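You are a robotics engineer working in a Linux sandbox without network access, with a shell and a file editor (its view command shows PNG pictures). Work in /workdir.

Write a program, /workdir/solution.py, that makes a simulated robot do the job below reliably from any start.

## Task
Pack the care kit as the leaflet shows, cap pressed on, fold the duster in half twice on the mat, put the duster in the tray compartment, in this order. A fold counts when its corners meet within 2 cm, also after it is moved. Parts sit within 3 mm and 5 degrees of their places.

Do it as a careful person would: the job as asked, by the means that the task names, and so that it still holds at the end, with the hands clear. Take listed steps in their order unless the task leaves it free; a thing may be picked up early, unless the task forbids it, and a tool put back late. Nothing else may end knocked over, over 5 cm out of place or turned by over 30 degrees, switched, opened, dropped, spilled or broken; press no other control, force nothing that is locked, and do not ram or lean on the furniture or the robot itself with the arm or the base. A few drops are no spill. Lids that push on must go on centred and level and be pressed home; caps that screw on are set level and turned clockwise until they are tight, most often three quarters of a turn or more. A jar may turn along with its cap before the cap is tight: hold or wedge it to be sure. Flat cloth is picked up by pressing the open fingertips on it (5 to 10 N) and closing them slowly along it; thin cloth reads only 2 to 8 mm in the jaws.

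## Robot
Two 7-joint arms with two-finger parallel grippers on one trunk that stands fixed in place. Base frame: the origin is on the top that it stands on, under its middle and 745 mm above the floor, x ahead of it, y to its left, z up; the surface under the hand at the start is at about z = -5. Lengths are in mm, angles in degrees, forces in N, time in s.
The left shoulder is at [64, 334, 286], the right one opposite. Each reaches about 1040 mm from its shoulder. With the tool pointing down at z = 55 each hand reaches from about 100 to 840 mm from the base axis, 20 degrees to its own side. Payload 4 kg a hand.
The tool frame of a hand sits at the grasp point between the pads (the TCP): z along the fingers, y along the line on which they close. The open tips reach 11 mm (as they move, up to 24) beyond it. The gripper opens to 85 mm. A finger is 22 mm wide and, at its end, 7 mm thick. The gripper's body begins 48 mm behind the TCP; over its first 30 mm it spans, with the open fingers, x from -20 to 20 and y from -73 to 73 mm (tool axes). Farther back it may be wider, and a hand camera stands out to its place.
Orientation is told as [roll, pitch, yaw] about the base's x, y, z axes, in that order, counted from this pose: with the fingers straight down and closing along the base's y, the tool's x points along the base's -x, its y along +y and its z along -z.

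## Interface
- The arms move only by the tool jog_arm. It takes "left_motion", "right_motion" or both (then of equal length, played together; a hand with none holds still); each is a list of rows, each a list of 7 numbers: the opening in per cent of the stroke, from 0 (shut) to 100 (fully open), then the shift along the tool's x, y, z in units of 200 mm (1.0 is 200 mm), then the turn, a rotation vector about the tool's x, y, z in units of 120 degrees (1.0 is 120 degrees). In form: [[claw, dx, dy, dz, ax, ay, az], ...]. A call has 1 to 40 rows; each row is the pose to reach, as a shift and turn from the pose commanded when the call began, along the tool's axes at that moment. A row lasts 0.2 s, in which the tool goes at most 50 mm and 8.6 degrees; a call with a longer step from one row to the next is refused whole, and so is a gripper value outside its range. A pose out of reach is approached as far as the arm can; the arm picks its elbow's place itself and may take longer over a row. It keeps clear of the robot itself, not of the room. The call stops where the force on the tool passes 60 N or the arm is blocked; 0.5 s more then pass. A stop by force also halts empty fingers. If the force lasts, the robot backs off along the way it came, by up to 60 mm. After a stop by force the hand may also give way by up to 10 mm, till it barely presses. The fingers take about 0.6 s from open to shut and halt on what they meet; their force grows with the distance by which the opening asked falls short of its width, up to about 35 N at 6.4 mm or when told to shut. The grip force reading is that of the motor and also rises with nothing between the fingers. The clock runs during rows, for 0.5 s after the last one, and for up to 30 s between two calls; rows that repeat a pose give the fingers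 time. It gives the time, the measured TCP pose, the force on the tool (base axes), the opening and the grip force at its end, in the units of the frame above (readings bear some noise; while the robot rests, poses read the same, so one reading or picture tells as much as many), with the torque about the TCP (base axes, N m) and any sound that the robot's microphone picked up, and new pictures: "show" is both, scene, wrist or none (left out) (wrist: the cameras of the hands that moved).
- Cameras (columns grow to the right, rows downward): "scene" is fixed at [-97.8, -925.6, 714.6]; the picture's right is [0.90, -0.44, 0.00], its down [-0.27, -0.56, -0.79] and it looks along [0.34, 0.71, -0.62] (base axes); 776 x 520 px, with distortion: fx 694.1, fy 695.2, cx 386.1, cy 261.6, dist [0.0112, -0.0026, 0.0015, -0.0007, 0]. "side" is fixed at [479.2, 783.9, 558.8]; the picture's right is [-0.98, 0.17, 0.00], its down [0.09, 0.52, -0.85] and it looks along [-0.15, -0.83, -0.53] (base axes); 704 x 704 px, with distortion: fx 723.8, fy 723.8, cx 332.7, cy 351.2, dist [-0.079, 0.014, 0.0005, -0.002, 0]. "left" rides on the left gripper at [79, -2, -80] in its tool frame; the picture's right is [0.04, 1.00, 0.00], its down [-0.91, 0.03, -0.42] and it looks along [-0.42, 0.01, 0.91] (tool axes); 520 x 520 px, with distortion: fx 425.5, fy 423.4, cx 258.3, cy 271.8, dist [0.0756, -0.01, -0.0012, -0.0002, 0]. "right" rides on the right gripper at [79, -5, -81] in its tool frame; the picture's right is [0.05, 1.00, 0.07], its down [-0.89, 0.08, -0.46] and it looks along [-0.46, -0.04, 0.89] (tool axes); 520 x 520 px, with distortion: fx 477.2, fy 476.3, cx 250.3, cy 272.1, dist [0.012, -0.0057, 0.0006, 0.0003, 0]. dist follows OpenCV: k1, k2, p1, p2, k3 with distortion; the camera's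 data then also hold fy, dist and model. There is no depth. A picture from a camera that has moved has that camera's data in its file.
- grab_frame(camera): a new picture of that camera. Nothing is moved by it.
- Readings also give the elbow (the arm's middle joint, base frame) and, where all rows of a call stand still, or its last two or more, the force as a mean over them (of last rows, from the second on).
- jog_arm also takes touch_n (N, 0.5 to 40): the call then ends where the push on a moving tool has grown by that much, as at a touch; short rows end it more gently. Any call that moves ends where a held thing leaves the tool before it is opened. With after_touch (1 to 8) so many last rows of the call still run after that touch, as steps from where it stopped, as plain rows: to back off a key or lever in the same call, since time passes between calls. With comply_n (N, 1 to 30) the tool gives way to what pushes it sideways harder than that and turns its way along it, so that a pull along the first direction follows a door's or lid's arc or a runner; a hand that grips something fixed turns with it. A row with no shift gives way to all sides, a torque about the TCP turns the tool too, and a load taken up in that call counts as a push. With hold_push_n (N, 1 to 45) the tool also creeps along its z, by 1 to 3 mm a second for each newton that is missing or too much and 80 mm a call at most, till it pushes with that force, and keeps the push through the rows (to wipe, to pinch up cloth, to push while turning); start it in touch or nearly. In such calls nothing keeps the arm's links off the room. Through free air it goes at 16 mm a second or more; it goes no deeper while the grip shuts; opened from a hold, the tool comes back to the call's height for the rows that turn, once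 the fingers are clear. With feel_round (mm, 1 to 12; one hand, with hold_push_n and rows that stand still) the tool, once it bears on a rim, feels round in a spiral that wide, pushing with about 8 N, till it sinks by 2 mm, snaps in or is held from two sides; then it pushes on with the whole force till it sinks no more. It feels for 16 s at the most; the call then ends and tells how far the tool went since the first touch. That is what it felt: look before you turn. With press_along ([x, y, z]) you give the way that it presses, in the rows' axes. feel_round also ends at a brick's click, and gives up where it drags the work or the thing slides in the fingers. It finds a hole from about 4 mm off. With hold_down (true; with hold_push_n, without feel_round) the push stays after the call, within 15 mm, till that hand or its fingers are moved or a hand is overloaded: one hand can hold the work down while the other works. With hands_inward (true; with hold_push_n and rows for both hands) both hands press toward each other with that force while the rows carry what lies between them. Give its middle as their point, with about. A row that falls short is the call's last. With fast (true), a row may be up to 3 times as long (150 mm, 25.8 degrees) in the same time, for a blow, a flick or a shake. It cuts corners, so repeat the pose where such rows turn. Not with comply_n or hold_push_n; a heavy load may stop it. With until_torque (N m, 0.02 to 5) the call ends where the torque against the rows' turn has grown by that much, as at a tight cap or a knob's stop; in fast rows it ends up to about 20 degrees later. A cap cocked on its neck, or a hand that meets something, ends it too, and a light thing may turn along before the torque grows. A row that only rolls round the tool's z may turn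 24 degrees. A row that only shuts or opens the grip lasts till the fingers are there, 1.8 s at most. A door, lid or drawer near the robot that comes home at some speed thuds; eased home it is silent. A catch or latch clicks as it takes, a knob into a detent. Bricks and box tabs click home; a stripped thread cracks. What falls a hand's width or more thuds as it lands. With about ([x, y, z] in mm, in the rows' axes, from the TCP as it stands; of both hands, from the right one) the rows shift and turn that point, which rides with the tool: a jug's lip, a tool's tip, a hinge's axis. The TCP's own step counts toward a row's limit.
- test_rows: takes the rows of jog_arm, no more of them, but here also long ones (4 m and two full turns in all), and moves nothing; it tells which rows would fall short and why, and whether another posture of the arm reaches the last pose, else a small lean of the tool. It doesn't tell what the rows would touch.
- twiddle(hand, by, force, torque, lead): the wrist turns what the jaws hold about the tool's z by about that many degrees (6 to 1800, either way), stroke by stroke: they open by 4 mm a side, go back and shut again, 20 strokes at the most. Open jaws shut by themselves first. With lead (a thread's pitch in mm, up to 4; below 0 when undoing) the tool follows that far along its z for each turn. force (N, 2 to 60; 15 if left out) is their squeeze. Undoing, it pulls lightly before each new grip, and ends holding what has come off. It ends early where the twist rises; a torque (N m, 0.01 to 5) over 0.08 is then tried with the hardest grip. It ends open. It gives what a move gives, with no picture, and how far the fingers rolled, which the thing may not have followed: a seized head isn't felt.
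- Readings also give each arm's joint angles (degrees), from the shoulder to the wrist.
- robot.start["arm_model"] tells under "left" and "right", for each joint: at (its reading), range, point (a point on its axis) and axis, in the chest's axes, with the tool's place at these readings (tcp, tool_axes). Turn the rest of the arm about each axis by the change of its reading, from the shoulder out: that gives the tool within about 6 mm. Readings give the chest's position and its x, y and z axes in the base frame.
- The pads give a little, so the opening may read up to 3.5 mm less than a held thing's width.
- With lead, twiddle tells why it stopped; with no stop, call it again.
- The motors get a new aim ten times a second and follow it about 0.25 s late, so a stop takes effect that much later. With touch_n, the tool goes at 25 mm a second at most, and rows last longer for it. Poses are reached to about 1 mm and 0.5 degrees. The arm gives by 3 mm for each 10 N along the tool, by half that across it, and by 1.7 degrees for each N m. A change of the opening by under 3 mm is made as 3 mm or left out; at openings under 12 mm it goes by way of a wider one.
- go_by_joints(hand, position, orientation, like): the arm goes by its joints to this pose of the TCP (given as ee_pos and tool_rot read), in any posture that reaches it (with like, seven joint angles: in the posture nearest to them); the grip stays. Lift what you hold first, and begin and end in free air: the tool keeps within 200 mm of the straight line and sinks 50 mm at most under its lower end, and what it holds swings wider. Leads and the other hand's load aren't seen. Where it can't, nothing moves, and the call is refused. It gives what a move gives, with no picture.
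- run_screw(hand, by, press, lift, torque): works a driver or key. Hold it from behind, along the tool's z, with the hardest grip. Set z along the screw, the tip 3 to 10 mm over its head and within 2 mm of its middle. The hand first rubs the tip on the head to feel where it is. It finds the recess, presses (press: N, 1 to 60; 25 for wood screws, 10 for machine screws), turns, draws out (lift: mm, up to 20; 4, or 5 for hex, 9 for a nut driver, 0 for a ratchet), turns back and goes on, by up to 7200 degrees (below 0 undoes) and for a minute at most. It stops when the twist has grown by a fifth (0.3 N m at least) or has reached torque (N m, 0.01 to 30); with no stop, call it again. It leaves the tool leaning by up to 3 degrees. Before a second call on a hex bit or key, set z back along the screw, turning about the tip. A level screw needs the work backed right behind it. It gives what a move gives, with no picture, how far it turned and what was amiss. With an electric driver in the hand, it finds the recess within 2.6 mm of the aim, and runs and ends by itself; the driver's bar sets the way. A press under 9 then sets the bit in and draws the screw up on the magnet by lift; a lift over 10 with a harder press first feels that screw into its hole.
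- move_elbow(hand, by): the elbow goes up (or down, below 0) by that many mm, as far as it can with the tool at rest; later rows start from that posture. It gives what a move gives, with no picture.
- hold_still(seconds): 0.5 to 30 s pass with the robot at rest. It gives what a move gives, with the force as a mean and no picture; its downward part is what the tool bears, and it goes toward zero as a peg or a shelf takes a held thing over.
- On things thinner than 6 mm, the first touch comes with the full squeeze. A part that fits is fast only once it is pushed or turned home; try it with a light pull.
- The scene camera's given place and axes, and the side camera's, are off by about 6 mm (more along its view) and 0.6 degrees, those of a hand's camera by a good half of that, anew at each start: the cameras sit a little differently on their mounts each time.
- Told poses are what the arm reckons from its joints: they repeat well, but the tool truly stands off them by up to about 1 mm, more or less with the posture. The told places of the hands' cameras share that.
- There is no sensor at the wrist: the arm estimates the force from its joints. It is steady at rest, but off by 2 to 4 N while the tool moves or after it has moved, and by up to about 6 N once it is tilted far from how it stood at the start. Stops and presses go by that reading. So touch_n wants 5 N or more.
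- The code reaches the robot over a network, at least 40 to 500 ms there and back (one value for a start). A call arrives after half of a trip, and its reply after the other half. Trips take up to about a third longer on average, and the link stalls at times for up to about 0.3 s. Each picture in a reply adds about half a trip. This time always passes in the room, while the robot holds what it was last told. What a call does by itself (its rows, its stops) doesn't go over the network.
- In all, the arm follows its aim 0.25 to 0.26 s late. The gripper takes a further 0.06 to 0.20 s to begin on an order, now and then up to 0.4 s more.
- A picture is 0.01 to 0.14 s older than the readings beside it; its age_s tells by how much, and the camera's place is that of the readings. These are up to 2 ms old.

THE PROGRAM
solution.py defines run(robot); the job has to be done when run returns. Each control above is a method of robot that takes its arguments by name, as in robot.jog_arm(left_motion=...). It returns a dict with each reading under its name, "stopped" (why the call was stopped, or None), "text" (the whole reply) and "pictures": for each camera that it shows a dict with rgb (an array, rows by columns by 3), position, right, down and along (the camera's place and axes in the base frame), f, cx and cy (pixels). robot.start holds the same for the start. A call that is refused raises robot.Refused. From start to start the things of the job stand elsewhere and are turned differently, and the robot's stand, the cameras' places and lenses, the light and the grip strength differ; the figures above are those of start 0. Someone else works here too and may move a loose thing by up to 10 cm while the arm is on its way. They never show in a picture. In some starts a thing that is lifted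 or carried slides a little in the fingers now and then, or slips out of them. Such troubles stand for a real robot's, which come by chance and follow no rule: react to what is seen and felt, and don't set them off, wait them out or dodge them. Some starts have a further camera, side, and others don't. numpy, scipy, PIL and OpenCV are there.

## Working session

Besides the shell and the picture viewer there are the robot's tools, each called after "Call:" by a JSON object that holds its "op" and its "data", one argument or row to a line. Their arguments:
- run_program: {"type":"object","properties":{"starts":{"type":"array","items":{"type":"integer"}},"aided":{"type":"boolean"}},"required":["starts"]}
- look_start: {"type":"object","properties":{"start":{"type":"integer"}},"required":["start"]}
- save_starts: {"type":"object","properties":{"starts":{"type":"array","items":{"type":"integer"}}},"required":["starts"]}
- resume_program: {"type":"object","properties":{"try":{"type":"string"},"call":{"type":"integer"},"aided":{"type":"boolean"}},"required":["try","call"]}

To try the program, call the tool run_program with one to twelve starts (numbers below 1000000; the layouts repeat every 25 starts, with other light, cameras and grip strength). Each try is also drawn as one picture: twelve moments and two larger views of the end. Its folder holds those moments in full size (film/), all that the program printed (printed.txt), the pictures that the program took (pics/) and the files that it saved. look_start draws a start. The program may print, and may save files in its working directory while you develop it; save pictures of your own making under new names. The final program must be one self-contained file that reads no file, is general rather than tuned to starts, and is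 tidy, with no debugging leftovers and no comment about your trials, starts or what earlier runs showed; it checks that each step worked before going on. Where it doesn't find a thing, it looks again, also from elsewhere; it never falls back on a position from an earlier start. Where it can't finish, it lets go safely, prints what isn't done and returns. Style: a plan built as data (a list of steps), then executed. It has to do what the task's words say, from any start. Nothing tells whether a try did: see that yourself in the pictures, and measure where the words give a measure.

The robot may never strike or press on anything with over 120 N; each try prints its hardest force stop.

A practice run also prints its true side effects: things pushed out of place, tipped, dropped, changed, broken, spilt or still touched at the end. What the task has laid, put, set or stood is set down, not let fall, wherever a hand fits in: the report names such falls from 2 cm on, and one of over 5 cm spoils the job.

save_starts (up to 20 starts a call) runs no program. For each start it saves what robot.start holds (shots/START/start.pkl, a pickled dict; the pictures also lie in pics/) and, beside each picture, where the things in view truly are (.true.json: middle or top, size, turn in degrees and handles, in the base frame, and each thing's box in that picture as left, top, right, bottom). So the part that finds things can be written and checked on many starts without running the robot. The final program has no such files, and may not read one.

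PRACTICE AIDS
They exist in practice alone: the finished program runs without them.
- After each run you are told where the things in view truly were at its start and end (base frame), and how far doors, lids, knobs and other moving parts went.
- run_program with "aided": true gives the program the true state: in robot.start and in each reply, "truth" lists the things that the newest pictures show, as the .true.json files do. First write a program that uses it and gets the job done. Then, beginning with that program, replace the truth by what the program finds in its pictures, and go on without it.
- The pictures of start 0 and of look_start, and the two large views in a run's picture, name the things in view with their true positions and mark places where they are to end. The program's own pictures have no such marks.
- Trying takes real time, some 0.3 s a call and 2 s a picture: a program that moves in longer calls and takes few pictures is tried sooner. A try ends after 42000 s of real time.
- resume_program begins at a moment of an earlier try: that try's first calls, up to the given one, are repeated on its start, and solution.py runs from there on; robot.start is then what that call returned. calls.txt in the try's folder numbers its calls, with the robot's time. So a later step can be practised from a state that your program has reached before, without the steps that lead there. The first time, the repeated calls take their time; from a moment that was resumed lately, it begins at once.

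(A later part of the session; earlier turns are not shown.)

View /workdir/v/m.png

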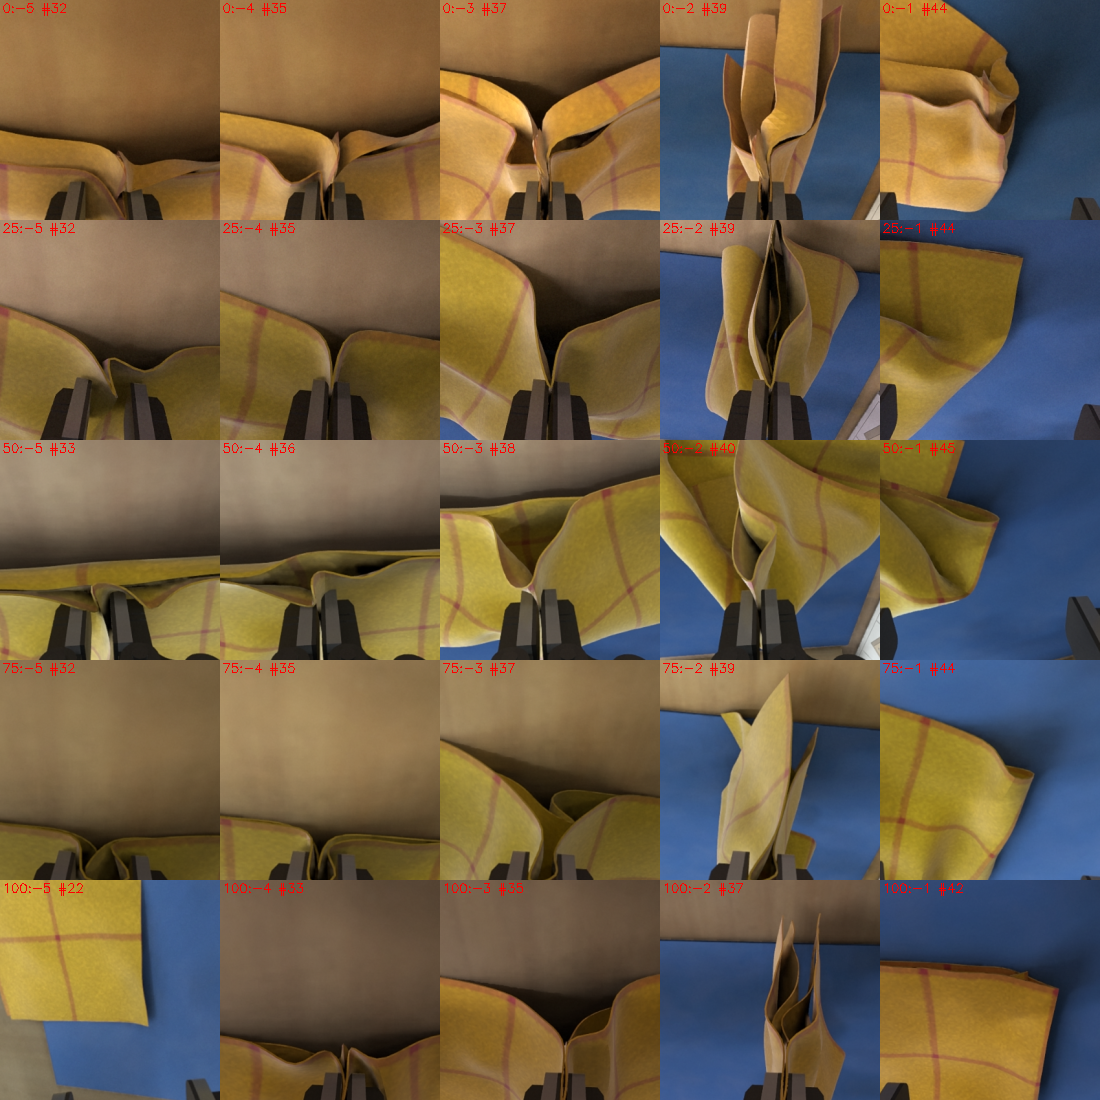

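```bash
cd /workdir && wc -l src/*.py dev/*.py && cat src/a_base.py src/b_arm.py
```

```text
   142 src/a_base.py
   243 src/b_arm.py
   292 src/c_see.py
    99 src/d_things.py
   263 src/e_bench.py
   340 src/f_pack.py
   128 src/g_cloth.py
    42 src/h_fold.py
    36 src/z_plan.py
    36 dev/base0.py
   156 dev/base1.py
    10 dev/cx.py
    30 dev/hooks.py
    42 dev/hooks2.py
     4 dev/ids.py
    58 dev/pack1.py
    74 dev/run1.py
    91 dev/run2.py
    10 dev/tb.py
    15 dev/x.py
  2111 total
"""Pack the care kit, fold the duster twice on the mat and lay it in the tray's compartment.

Lengths are in mm, angles in degrees and forces in N. The frames of the tray and of the mat have
x pointing away from the robot, y to its left and z up.
"""
from dataclasses import dataclass
from functools import cached_property, lru_cache, partial
from itertools import islice, product

import cv2
import numpy as np
from scipy.optimize import linear_sum_assignment
from scipy.spatial.distance import cdist
from scipy.spatial.transform import Rotation

X, Y, Z = np.eye(3)
FINGERS_DOWN = np.diag([-1.0, 1.0, -1.0])


class Trouble(Exception):
    """A step did not work out."""


# ---------------------------------------------------------------------------------------------
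# Geometry
# ---------------------------------------------------------------------------------------------

def norm(vector):
    return np.linalg.norm(vector, axis=-1)


def unit(vector):
    return vector / np.maximum(norm(vector), 1e-9)[..., None]


def level(vector):
    return vector * [1, 1, 0]


def bearing(vector):
    return np.degrees(np.arctan2(vector[1], vector[0]))


def wrap(angle, period=360):
    return (angle + period / 2) % period - period / 2


def sin(angle):
    return np.sin(np.radians(angle))


def cos(angle):
    return np.cos(np.radians(angle))


def spin(rotation_vector):
    return cv2.Rodrigues(np.radians(np.asarray(rotation_vector, float)))[0]


def spin_of(axes):
    return Rotation.from_matrix(axes).as_rotvec(degrees=True)


def hand_axes(yaw, pitch=0.0):
    """Tool axes with the fingers down, tipped about their closing line (camera up if above 0)."""
    return spin(yaw * Z) @ spin(pitch * Y) @ FINGERS_DOWN


@dataclass(frozen=True)
class Pose:
    """A frame: its origin and, as columns, its axes."""
    at: np.ndarray
    axes: np.ndarray

    def __matmul__(self, other):
        return Pose(self.out(other.at), self.axes @ other.axes)

    def __add__(self, shift):
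        return Pose(self.at + shift, self.axes)

    def out(self, points):
        return np.asarray(points, float) @ self.axes.T + self.at

    def into(self, points):
        return (points - self.at) @ self.axes

    def inverse(self):
        return Pose(-self.at @ self.axes, self.axes.T)

    def turned(self, rotation_vector):
        return Pose(self.at, spin(rotation_vector) @ self.axes)

    def toward(self, other, share):
        return Pose(self.at + share * (other.at - self.at),
                    self.axes @ spin(share * spin_of(self.axes.T @ other.axes)))

    @property
    def yaw(self):
        return bearing(self.axes[:, 0])


def upright(at, yaw=0.0):
    return Pose(np.asarray(at, float), spin(yaw * Z))


@dataclass(frozen=True)
class Block:
    """A box that the hands keep clear of; its edges along z are rounded."""
    pose: Pose
    low: tuple
    high: tuple
    rounding: float = 0.0

    @cached_property
    def top(self):
        return self.pose.out(list(product(*zip(self.low, self.high))))[:, 2].max()

    def distance(self, points):
        local = self.pose.into(points)
        beyond = np.maximum(self.low - local, local - self.high)
        across = beyond[..., :2] + self.rounding
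        side = norm(np.maximum(across, 0)) + np.minimum(across.max(-1), 0) - self.rounding
        end = beyond[..., 2]
        return np.hypot(np.maximum(side, 0), np.maximum(end, 0)) + np.minimum(np.maximum(side, end), 0)


def pillar(at, radius, bottom, top):
    return Block(upright(level(at)), (-radius, -radius, bottom), (radius, radius, top), radius)


def box_skin(low, high, spacing):
    """Points on the faces of a box."""
    ticks = [np.linspace(a, b, int(np.ceil((b - a) / spacing)) + 1) for a, b in zip(low, high)]
    grid = np.stack(np.meshgrid(*ticks), -1).reshape(-1, 3)
    return grid[(np.isclose(grid, low) | np.isclose(grid, high)).any(1)]


def ring(radius, height, count):
    angles = (np.arange(count) + 0.5) * 360 / count
    return np.c_[radius * cos(angles), radius * sin(angles), np.full(count, height)]


# ---------------------------------------------------------------------------------------------
# The arms
# ---------------------------------------------------------------------------------------------

STROKE = 85.0
PAD_HALF_WIDTH = 11.0
LINK_RADIUS = 46.0


def tip_reach(gap):
    """How far the fingertips stand beyond the TCP; they swing on a linkage."""
    return np.sqrt(57.1 ** 2 - (gap / 2 - 5) ** 2) - 32.6


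def finger_boxes(gap):
    """Pad, back and knuckle of both fingers, each as its low and high corner in the tool frame."""
    inner, tip = gap / 2, tip_reach(gap)
    boxes = [((-11, inner, tip - 40), (11, inner + 7.5, tip)),
             ((-11, inner + 7, tip - 40), (11, inner + 14, tip - 6)),
             ((-16, inner, tip - 70), (16, inner + 31, tip - 39))]
    return boxes + [((a[0], -b[1], a[2]), (b[0], -a[1], b[2])) for a, b in boxes]


@lru_cache(None)
def hand_skin(gap):
    """Points on the fingers, linkage, palm, counterweight, cameras and wrist, in the tool frame."""
    linkage = 64 + gap / 8
    boxes = [((-10, -linkage, -90), (10, linkage, -50)), ((-20, -42, -100), (20, 42, -48)),
             ((-55, -16, -119), (-30, 16, -82)), ((63, -13, -115), (97, 13, -83)),
             ((35, -46, -165), (80, 46, -142))]
    return np.vstack([box_skin(*box, 8) for box in finger_boxes(gap)]
                     + [box_skin(*box, 16) for box in boxes]
                     + [ring(39 if z > -260 else 55, z, 14) for z in range(-100, -350, -20)])


class Arm:
    """One arm: its readings, and its kinematics with the elbow straight above the reach."""

    def __init__(self, body, name):
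        self.body, self.name = body, name
        model = body.reply["arm_model"][name]
        points = np.array(model["point"]) + body.reply["chest position"]
        self.shoulder = level(points[0]) + points[1, 2] * Z
        self.upper, self.fore = norm(points[3] - points[1]), norm(points[5] - points[3])
        self.hand = norm(np.subtract(model["tcp"], model["point"][5]))
        self.sense = np.sign(model["axis"][0][2])
        self.limits = np.array(model["range"])
        self.aim = self.pose
        self.aim_gap = min(self.gap, STROKE)
        self.load = np.empty((0, 3))
        self.camera_error = upright(np.zeros(3))
        self.mount = self.pose.inverse() @ self.look().camera

    def reading(self, key):
        return np.array(self.body.reply[f"{self.name}_{key}"], float)

    @property
    def pose(self):
        turn = Rotation.from_euler("xyz", self.reading("tool_rot"), degrees=True)
        return Pose(self.reading("ee_pos"), turn.as_matrix() @ FINGERS_DOWN)

    @property
    def gap(self):
        return float(self.reading("finger_gap"))

    def joints_for(self, pose):
        wrist = pose.at - self.hand * pose.axes[:, 2] - self.shoulder
        stretch = (wrist @ wrist - self.upper ** 2 - self.fore ** 2) / (2 * self.upper * self.fore)
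        elbow = np.degrees(np.arccos(np.clip(stretch, -1, 1)))
        lift = bearing([wrist[2], norm(wrist[:2])]) - bearing(
            [self.upper + self.fore * cos(elbow), self.fore * sin(elbow)])
        rest = (spin(bearing(wrist) * Z) @ spin((lift + elbow) * Y)).T @ pose.axes * [-1, -1, 1]
        twist = wrap(bearing(rest[:, 2]), 180)
        rest = spin(-twist * Z) @ rest
        bend, roll = bearing([rest[2, 2], rest[0, 2]]), bearing([rest[1, 1], rest[1, 0]])
        return np.array([self.sense * bearing(wrist), lift, 0, elbow,
                         -self.sense * twist, bend, -self.sense * roll])

    def pose_for(self, joints):
        twists = joints[::2] * self.sense * [1, -1, -1, -1]
        at, axes = self.shoulder, np.eye(3)
        for twist, bend, length in zip(twists, joints[1::2], (self.upper, self.fore, self.hand)):
            axes = axes @ spin(twist * Z) @ spin(bend * Y)
            at = at + length * axes[:, 2]
        return Pose(at, axes @ spin(twists[3] * Z) * [-1, -1, 1])

    def links(self, joints):
        """Points along the middle of the upper arm and the forearm."""
        upper, fore = (spin(self.sense * joints[0] * Z) @ spin(bend * Y) @ Z for bend in np.cumsum(joints[[1, 3]]))
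        shares = np.linspace(0, 1, 10)[1:, None]
        return self.shoulder + np.vstack([shares * self.upper * upper, self.upper * upper + shares * self.fore * fore])

    def slack(self, pose):
        """Degrees left to the nearest joint limit; a nearly straight elbow counts as one."""
        joints = self.joints_for(pose)
        return min((joints - self.limits[:, 0]).min(), (self.limits[:, 1] - joints).min(),
                   (joints[3] - 14) / 2)

    def move(self, *waypoints, **options):
        return self.body.move({self: waypoints}, **options)

    def set_gap(self, gap, rows=2):
        self.move((self.aim, gap), rows=rows, dwell=1)

    def settle(self, pose):
        """Go to a pose nearby and take out what the joints' friction leaves over."""
        for _ in range(4):
            self.aim = self.pose
            self.move(pose, step=20, dwell=1)
            self.check()
            if norm(self.pose.at - pose.at) < 0.3:
                break

    def swing(self, pose):
        """Go to a pose by the joints, in the planned posture."""
        angles = Rotation.from_matrix(pose.axes @ FINGERS_DOWN).as_euler("xyz", degrees=True)
        reply = self.body.call("go_by_joints", hand=self.name, position=pose.at.tolist(),
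                               orientation=angles.tolist(), like=self.joints_for(pose).tolist())
        self.aim = self.pose if reply["stopped"] else pose
        self.check()

    def check(self):
        if self.body.reply["stopped"]:
            raise Trouble(f"the {self.name} arm was stopped: {self.body.reply['stopped']}")

    def clearance(self, poses, blocks, gap=None, load=None):
        """The least distance from the hand and its load, at these poses, to the blocks."""
        skin = np.vstack([hand_skin(round(self.aim_gap if gap is None else gap)),
                          self.load if load is None else load])
        points = np.vstack([pose.out(skin) for pose in poses])
        coarse = points[::12]
        near = [block for block in blocks if block.distance(coarse).min() < 90]
        return min([block.distance(points).min() for block in near], default=50.0)

    def raised(self, pose, height, radius, straight):
        """The pose moved up to a height and out from the arm's column, where it is short of them."""
        outward = level(pose.at - self.shoulder)
        return Pose(pose.at + max(0, height - pose.at[2]) * Z + max(0, radius - norm(outward)) * unit(outward),
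                    hand_axes(bearing(pose.axes[:, 1]) - 90) if straight else pose.axes)

    def sweep(self, start, end):
        """The tool's poses while the joints go evenly from one set of angles to another."""
        count = int(np.abs((end - start) * [3, 3, 2, 3, 1, 2, 0.8]).max() / 6) + 3
        return [self.pose_for(joints) for joints in np.linspace(start, end, count)]

    def route(self, goal, blocks):
        """The lowest chain of joint moves to the goal that stays clear of the blocks."""
        start, here = self.pose, self.reading("joint angles")
        wanted = min(20, self.clearance([start, goal], blocks) - 2)
        floor = min(start.at[2], goal.at[2])
        routes = [[goal]]
        for straight, rise, radius in product((False, True), (0, 40, 80, 130, 200, 280), (0, 180, 320)):
            first, last = (self.raised(pose, floor + rise, radius, straight) for pose in (start, goal))
            vias = [via for via, end in ((first, start), (last, goal)) if norm(via.at - end.at) > 5]
            if vias and all(self.slack(via) > 0 for via in vias):
                routes.append(vias + [goal])
        best, widest = None, min(3, wanted)
        for route in routes:
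            stops = [here] + [self.joints_for(pose) for pose in route]
            room = self.clearance([pose for a, b in zip(stops, stops[1:]) for pose in self.sweep(a, b)], blocks)
            if room >= wanted:
                return route
            if room > widest:
                best, widest = route, room
        if best is None:
            raise Trouble(f"the {self.name} arm has no clear way")
        return best

    def travel(self, goal, blocks):
        """Go to a pose by a clear way; a load is carried slowly."""
        for pose in self.route(goal, blocks):
            if len(self.load):
                if self.move(*self.sweep(self.joints_for(self.aim), self.joints_for(pose))[1:], step=22):
                    continue
                self.check()
            self.swing(pose)

    def look(self):
        return View(self, self.body.robot.grab_frame(camera=self.name)["pictures"][self.name])

    def blocks(self):
        """Its hand, cameras and links, for the other arm to keep clear of."""
        return [Block(self.pose, (-45, -75, -330), (45, 75, -45), 30), Block(self.pose, (-16, -60, -45), (16, 60, 25)),
                Block(self.pose, (-55, -46, -165), (97, 46, -83)),
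                *(pillar(point, LINK_RADIUS, point[2] - LINK_RADIUS, point[2] + LINK_RADIUS)
                  for point in self.links(self.joints_for(self.pose))[1::2])]


class Body:
    """The robot: both arms, their cameras and the latest readings."""

    def __init__(self, robot):
        self.robot, self.reply = robot, robot.start
        self.left, self.right = Arm(self, "left"), Arm(self, "right")

    def call(self, control, **arguments):
        try:
            self.reply = getattr(self.robot, control)(**arguments)
        except self.robot.Refused as refusal:
            raise Trouble(f"{control} was refused: {refusal}") from None
        return self.reply

    def move(self, paths, step=40.0, rows=1, dwell=0, **options):
        """Lead hands together along straight lines through waypoints: poses or (pose, gap) pairs.

        Each leg takes at least so many rows, of at most one step each. Tells whether all were run.
        """
        tracks = {arm: [(arm.aim, arm.aim_gap)] for arm in paths}
        for ends in zip(*paths.values()):
            legs = [(track, *track[-1], *(end if isinstance(end, tuple) else (end, track[-1][1])))
                    for track, end in zip(tracks.values(), ends)]
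            count = int(np.ceil(max(max(rows, norm(b.at - a.at) / step, norm(spin_of(a.axes.T @ b.axes)) / 8)
                                    for _, a, _, b, _ in legs)))
            for track, a, gap_a, b, gap_b in legs:
                track += [(a.toward(b, share), gap_a + share * (gap_b - gap_a))
                          for share in np.arange(1, count + 1) / count]
        tracks = {arm: track[1:] + track[-1:] * dwell for arm, track in tracks.items()}
        for first in range(0, max(map(len, tracks.values())), 40):
            motions = {}
            for arm, track in tracks.items():
                batch, back = track[first:first + 40], arm.aim.inverse()
                motions[f"{arm.name}_motion"] = [
                    np.r_[np.clip(100 * gap / STROKE, 0, 100), (back @ pose).at / 200,
                          spin_of((back @ pose).axes) / 120].tolist() for pose, gap in batch]
                arm.aim, arm.aim_gap = batch[-1]
            reply = self.call("jog_arm", **motions, **options)
            cut_short = bool(reply["stopped"]) or "out of reach" in reply["text"]
            if cut_short or "hold_push_n" in options:
                for arm in paths:
                    arm.aim = arm.pose
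            if cut_short:
                return False
        return True

    def blocks(self, table):
        """The robot's own columns, foot plates, shoulders and middle post."""
        blocks = [pillar(np.zeros(3), 47, table, 400), Block(upright(np.zeros(3)), (-80, -25, 60), (80, 25, 135))]
        for arm in (self.left, self.right):
            blocks += [pillar(arm.shoulder, 48, table, 330), pillar(arm.shoulder, 75, 190, 335),
                       Block(upright(level(arm.shoulder)), (-56, -56, table), (56, 56, 1))]
        return blocks
```

```bash
cd /workdir && cat src/g_cloth.py src/h_fold.py src/z_plan.py dev/cx.py dev/x.py mx.sh mk.sh rep.sh
```

```text
# ---------------------------------------------------------------------------------------------
# The duster: planning for two hands
# ---------------------------------------------------------------------------------------------
# Both hands pinch the cloth along the line of the fold and lift it, so that its halves hang down
# together, and then lay it out with the hems trailing. The frame of such a crease has its origin
# between the two hands' fingertips, y along the crease and x the way in which it is laid.

PINCH_GAP, SCOOP_GAP, SCOOP_LEAN = 55, 70, 30
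OVERHANG = 33
FIRST_LAY = ((-40, 127), (10, 103), (57, 75), (88, 44), (106, 22), (117, 12))
SECOND_LAY = ((-165, 128), (-125, 101), (-80, 71), (-45, 38), (-15, 15), (0, 4))
LAST_LAY = ((-118, 168), (-118, 125), (-105, 108), (-72, 78), (-40, 45), (-14, 22), (0, 12))


@dataclass(frozen=True)
class Hold:
    """How a hand holds a crease: where along it, leaning how far outward, and its camera outward (1) or not (-1)."""
    arm: Arm
    place: float
    lean: float
    camera: int

    def tool(self, crease, gap=0.0, spread=0.0, back=0.0):
        side = np.sign(self.place)
        axes = spin(-side * self.lean * X) @ hand_axes(-90 * side * self.camera)
        tip = (self.place + side * spread) * Y + PAD_HALF_WIDTH * abs(sin(self.lean)) * Z
        return crease @ Pose(tip - (tip_reach(gap) + back) * axes[:, 2], axes)


@dataclass(frozen=True)
class Carry:
    """A way to take up the cloth by a crease and to lay it down along a path."""
    cost: float
    holds: tuple = ()
    source: Pose = None
    path: tuple = ()

    @property
    def arms(self):
        return [hold.arm for hold in self.holds]

    def move(self, waypoints, **options):
        return self.arms[0].body.move({hold.arm: waypoints(hold) for hold in self.holds}, **options)

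    def lead(self, creases, gap=0.0, spread=0.0, back=0.0, **options):
        """Move both hands with the crease through these poses."""
        return self.move(lambda hold: [(hold.tool(crease, gap, spread, back), gap) for crease in creases], **options)


def leaning(frame, x, z, lean):
    """A crease at this place in a frame, with the hands leaning forward."""
    return frame @ Pose(x * X + z * Z, spin(lean * Y))


def hold_cost(hold, stops, blocks):
    """How awkward it is for one hand to follow a crease through its stops; infinite if it can't."""
    arm, tools = hold.arm, [hold.tool(*stop) for stop in stops]
    if min(arm.slack(tools[0]), arm.slack(tools[-1])) < 1:
        return np.inf
    joints, slack = np.array([arm.joints_for(tool) for tool in tools]), min(map(arm.slack, tools))
    if slack < 1 or abs(np.diff(joints, axis=0)).max() > 70:
        return np.inf
    forearm = np.vstack([arm.links(each)[8:] for each in joints])
    room = min(arm.clearance(tools, blocks, 20), arm.clearance(tools[:1], blocks, stops[0][1]),
               *(block.distance(forearm).min() - LINK_RADIUS for block in blocks))
    return np.inf if room < 4 else 2 * max(0, 6 - slack) + 0.5 * max(0, 20 - room) + max(0, 12 - abs(joints[:, 5]).min())


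def room_between(holds, stops):
    """How near the two arms come to each other."""
    least = np.inf
    for crease, gap in stops:
        skin, tools = hand_skin(gap)[::4], [hold.tool(crease, gap) for hold in holds]
        hulls = [np.vstack([tool.out(skin), hold.arm.links(hold.arm.joints_for(tool))]) for hold, tool in zip(holds, tools)]
        radii = LINK_RADIUS * (np.arange(len(hulls[0])) >= len(skin))
        least = min(least, (cdist(*hulls) - radii - radii[:, None]).min())
    return least


def plan_carry(bench, source, first_stop, path, ends, cost):
    """The handiest holds for a crease. Each end of it has a place, and the leans that may be used with their costs."""
    corners = [first_stop[0], source + 150 * Z, path[0]]
    stops = [first_stop, *((a.toward(b, share), 0) for a, b in zip(corners, corners[1:]) for share in (0.3, 0.6, 0.85)),
             *((crease, 0) for crease in path)]
    blocks, choices = bench.parts() + bench.room(), []
    for place, leans in ends:
        holds = [Hold(arm, place, lean, camera) for arm, lean, camera in product((bench.left, bench.right), leans, (1, -1))]
        choices.append([(hold_cost(hold, stops, blocks) + leans[hold.lean] + (hold.camera < 0), hold) for hold in holds])
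    pairs = [Carry(cost + cost_a + cost_b, (a, b), source, path)
             for (cost_a, a), (cost_b, b) in product(*choices) if a.arm is not b.arm and cost_a + cost_b < np.inf]
    return next((carry for carry in sorted(pairs, key=lambda carry: carry.cost) if room_between(carry.holds, stops) > 18),
                Carry(np.inf))


def cheapest(plans):
    """The best carry of those planned. Each plan is a cost that it has at least and a function that makes it."""
    best = Carry(np.inf)
    for least, plan in sorted(plans, key=lambda each: each[0]):
        if least < best.cost - 4:
            best = min(best, plan(least), key=lambda carry: carry.cost)
    return best


def plan_last(bench, crease):
    """From the mat, by the second crease, into the compartment."""
    floor = bench.tray @ upright([COMPARTMENT_MIDDLE[0] + 50, 0, -COMPARTMENT_DEPTH])
    leans = {12: 0, 20: 3, 4: 3, 28: 8, -4: 8}
    return cheapest((abs(lean - 15), partial(
        plan_carry, bench, crease, (leaning(crease, 8, 21, SCOOP_LEAN), SCOOP_GAP),
        [leaning(floor, x, z, lean * (1 + x / 118)) for x, z in LAST_LAY], [(56, leans), (-56, leans)]))
        for lean in (15, 8, 0))


def plan_second(bench, strip, crease):
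    """The second fold: from the strip to a crease on the mat."""
    source = strip @ upright(-70.5 * Y)
    return plan_carry(bench, source, (source, PINCH_GAP), [leaning(crease, x, z, 0) for x, z in SECOND_LAY],
                      [(54.2, {20: 0, 12: 10, 28: 10, 0: 40, -10: 50, -18: 55}), (-54.2, {20: 0, 12: 5, 28: 5, 38: 20})], 0)


def plan_first(bench, duster, strip):
    """The first fold: from the flat duster to a strip."""
    leans = {0: 0, 10: 6, -10: 6, 20: 12, -20: 12}
    return cheapest((0.6 * abs(lean - 20), partial(
        plan_carry, bench, source, (source, PINCH_GAP), [leaning(strip.turned(-90 * Z), x, z, lean) for x, z in FIRST_LAY],
        [(113, leans), (-113, leans)])) for lean in (20, 10, 30, 0, 38) for source in (duster, duster.turned(180 * Z)))


# ---------------------------------------------------------------------------------------------
# The duster: folding and stowing
# ---------------------------------------------------------------------------------------------

def reach(bench, carry, crease, gap):
    """Bring both open hands above a crease, the right one first."""
    for hold in sorted(carry.holds, key=lambda hold: hold.arm is bench.left):
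        hold.arm.set_gap(gap)
        hold.arm.travel(hold.tool(crease, gap, back=90), bench.blocks(hold.arm))


def ease(carry, rise):
    """Take the pressing hands up until they are free."""
    carry.move(lambda hold: [hold.arm.aim + rise * Z], rows=3, dwell=1)
    for arm in carry.arms:
        arm.aim = arm.pose


def pinch(carry, gap, travel, force=8, clear=2):
    """Press the open fingertips on the cloth, draw it up into a pleat, ease off and shut on the pleat."""
    carry.lead([carry.source], gap, back=20, step=30)
    carry.lead([carry.source], gap, back=4, step=8, dwell=1)
    carry.move(lambda hold: [hold.arm.aim], dwell=7, hold_push_n=force)
    for rows in (10, 2, 2):
        if carry.move(lambda hold: [(hold.arm.aim, max(0, gap - 2 * travel))], rows=rows, dwell=1, hold_push_n=force):
            break
    if 2 * travel < gap:
        carry.arms[0].look()
        pressed = {arm: arm.pose @ upright((tip_reach(arm.gap) - tip_reach(0)) * Z) for arm in carry.arms}
        ease(carry, 7)
        carry.move(lambda hold: [(pressed[hold.arm] + clear * Z, 0)], rows=5, dwell=2)
    else:
        ease(carry, 7)
    carry.arms[0].look()


def lay(carry, spread):
    above = carry.source + 150 * Z
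    carry.lead([above.toward(carry.path[0], share) for share in np.linspace(0, 1, 19)[1:]], 0, spread, step=25, dwell=3)
    carry.lead(carry.path[1:], 0, spread, step=12)


# ---------------------------------------------------------------------------------------------
# The plan
# ---------------------------------------------------------------------------------------------

@dataclass(frozen=True)
class Step:
    """A step of the job. Its action checks its own outcome and raises Trouble if that is not right."""
    name: str
    action: object
    arguments: tuple = ()
    attempts: int = 3


PLAN = [
    Step("find the tray, the mat and the leaflet", find_furniture),
    Step("find the parts of the kit", find_parts),
    *(Step(f"pack the {part.name}", pack, (part,), 6) for part in LOOSE + RACKED),
]


def carry_out(bench, step):
    for attempt in range(step.attempts):
        try:
            step.action(bench, attempt, *step.arguments)
            return True
        except Trouble as trouble:
            print(f"{step.name}: {trouble}")
    return False


def run(robot):
    bench = Bench(robot)
    for index, step in enumerate(PLAN):
        if not carry_out(bench, step):
            print("Not done:", "; ".join(step.name for step in PLAN[index:]))
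            return

def corners(b,arm=None):
    (arm or b.right).look(); return np.array(TRUTH['duster']['own_corners'])
def spread(C): return round(max(norm(p-q) for p in C for q in C))
def rep(b,name,frame,arm=None):
    C=corners(b,arm); D=frame.into(C)
    log('REP >',name,spread(C) if spread(C)<200 else '',str(np.round(D-(D.mean(0) if spread(C)<200 else 0)).astype(int).tolist()).replace(' ',''),'top',round(TRUTH['duster']['top_z']-b.mat.at[2])); return C
def cloth_bench(b,attempt=0):
    truth_bench(b); b.packed=list(TN); park(b,b.left)
def dsc(c): return '-' if not c.holds else '%d:%s'%(c.cost,''.join('%s%d%s'%(h.arm.name[0].upper(),h.lean,'o' if h.camera>0 else 'i') for h in c.holds))

def exp(b,attempt):
    S=sid(b.body.robot); off,G1,T1,off2,G2,T2,F={0:(4,62,20,0,60,21,8),25:(-4,62,22,3,60,22,10),50:(6,64,21,0,55,22,8),75:(0,62,21,-3,62,20,12),100:(3,58,22,0,55,28,8)}[S]
    C=np.array(TRUTH['duster']['own_corners']); du=upright(level(C.mean(0))+b.mat.at[2]*Z,bearing(C[3]-C[0]))@upright(-off*X)
    strip=b.mat@upright([35,223,0]); c=plan_first(b,du,strip); L=b.left
    reach(b,c,c.source,G1); pinch(c,G1,T1); g=L.gap,b.right.gap
    c.lead([c.source+150*Z],spread=3,step=15); lay(c,3); c.lead([c.path[-1]+10*Z+-3*strip.axes[:,1]],45,3,rows=4); c.lead([c.path[-1]+10*Z],45,3,100,step=25)
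    C=rep(b,'fold1 %s %s'%g,strip); park(b,b.left)
    if 'DRY' not in globals(): strip=upright(level(C.mean(0))+(b.mat.at[2])*Z,bearing(C[3]-C[2]))
    c=plan_second(b,strip@upright(off2*X),b.mat@upright([0,20,0],-30)@upright(68*X)); src=c.source; reach(b,c,src,G2)
    pinch(c,G2,T2,F); log('REP > gaps',dsc(c),L.gap,b.right.gap)
    c.lead([src+40*Z],spread=2,step=12); L.look()
    c.lead([src+150*Z],spread=2,step=12); rep(b,'hang',strip,L)
    lay(c,2); c.lead([c.path[-1]+3*Z],26,2,rows=4); c.lead([c.path[-1]+60*Z],75,2,step=15,dwell=3); rep(b,'laid',c.path[-1],L)
PLAN=[Step('t',cloth_bench),Step('x',exp,(),1)]
#!/bin/bash
cd /workdir; ./mk.sh src/[a-z]_*.py dev/hooks.py dev/hooks2.py dev/tb.py dev/ids.py dev/cx.py dev/x.py
#!/bin/bash
# mk.sh files... : builds solution.py with the arm model embedded (for resumes)
cd /workdir; cat "$@" > solution.py
python3 - <<'F'
import pickle,sys; sys.path.insert(0,'/workdir')
from tu import *
open('/workdir/solution.py','a').write('AM=%r\n'%pickle.dumps(start(0)['arm_model']).hex())
F
#!/bin/bash
cd /workdir; n=${1:-$(ls runs | tail -1 | cut -d_ -f1)}; for d in $(ls -dv runs/${n}_*); do echo $d $(grep -E '^#[0-9]+ t' $d/log.txt | tail -1 | cut -d' ' -f1,2) $(grep 'TR proud' $d/log.txt | awk '{printf "%s/%s ",$(NF-2),$(NF-1)}'); grep -E 'REP (!!|CRASH|>)|Error' $d/log.txt | cut -c5-${2:-170}; grep -E '^  File' $d/log.txt | tail -2; done; date
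```

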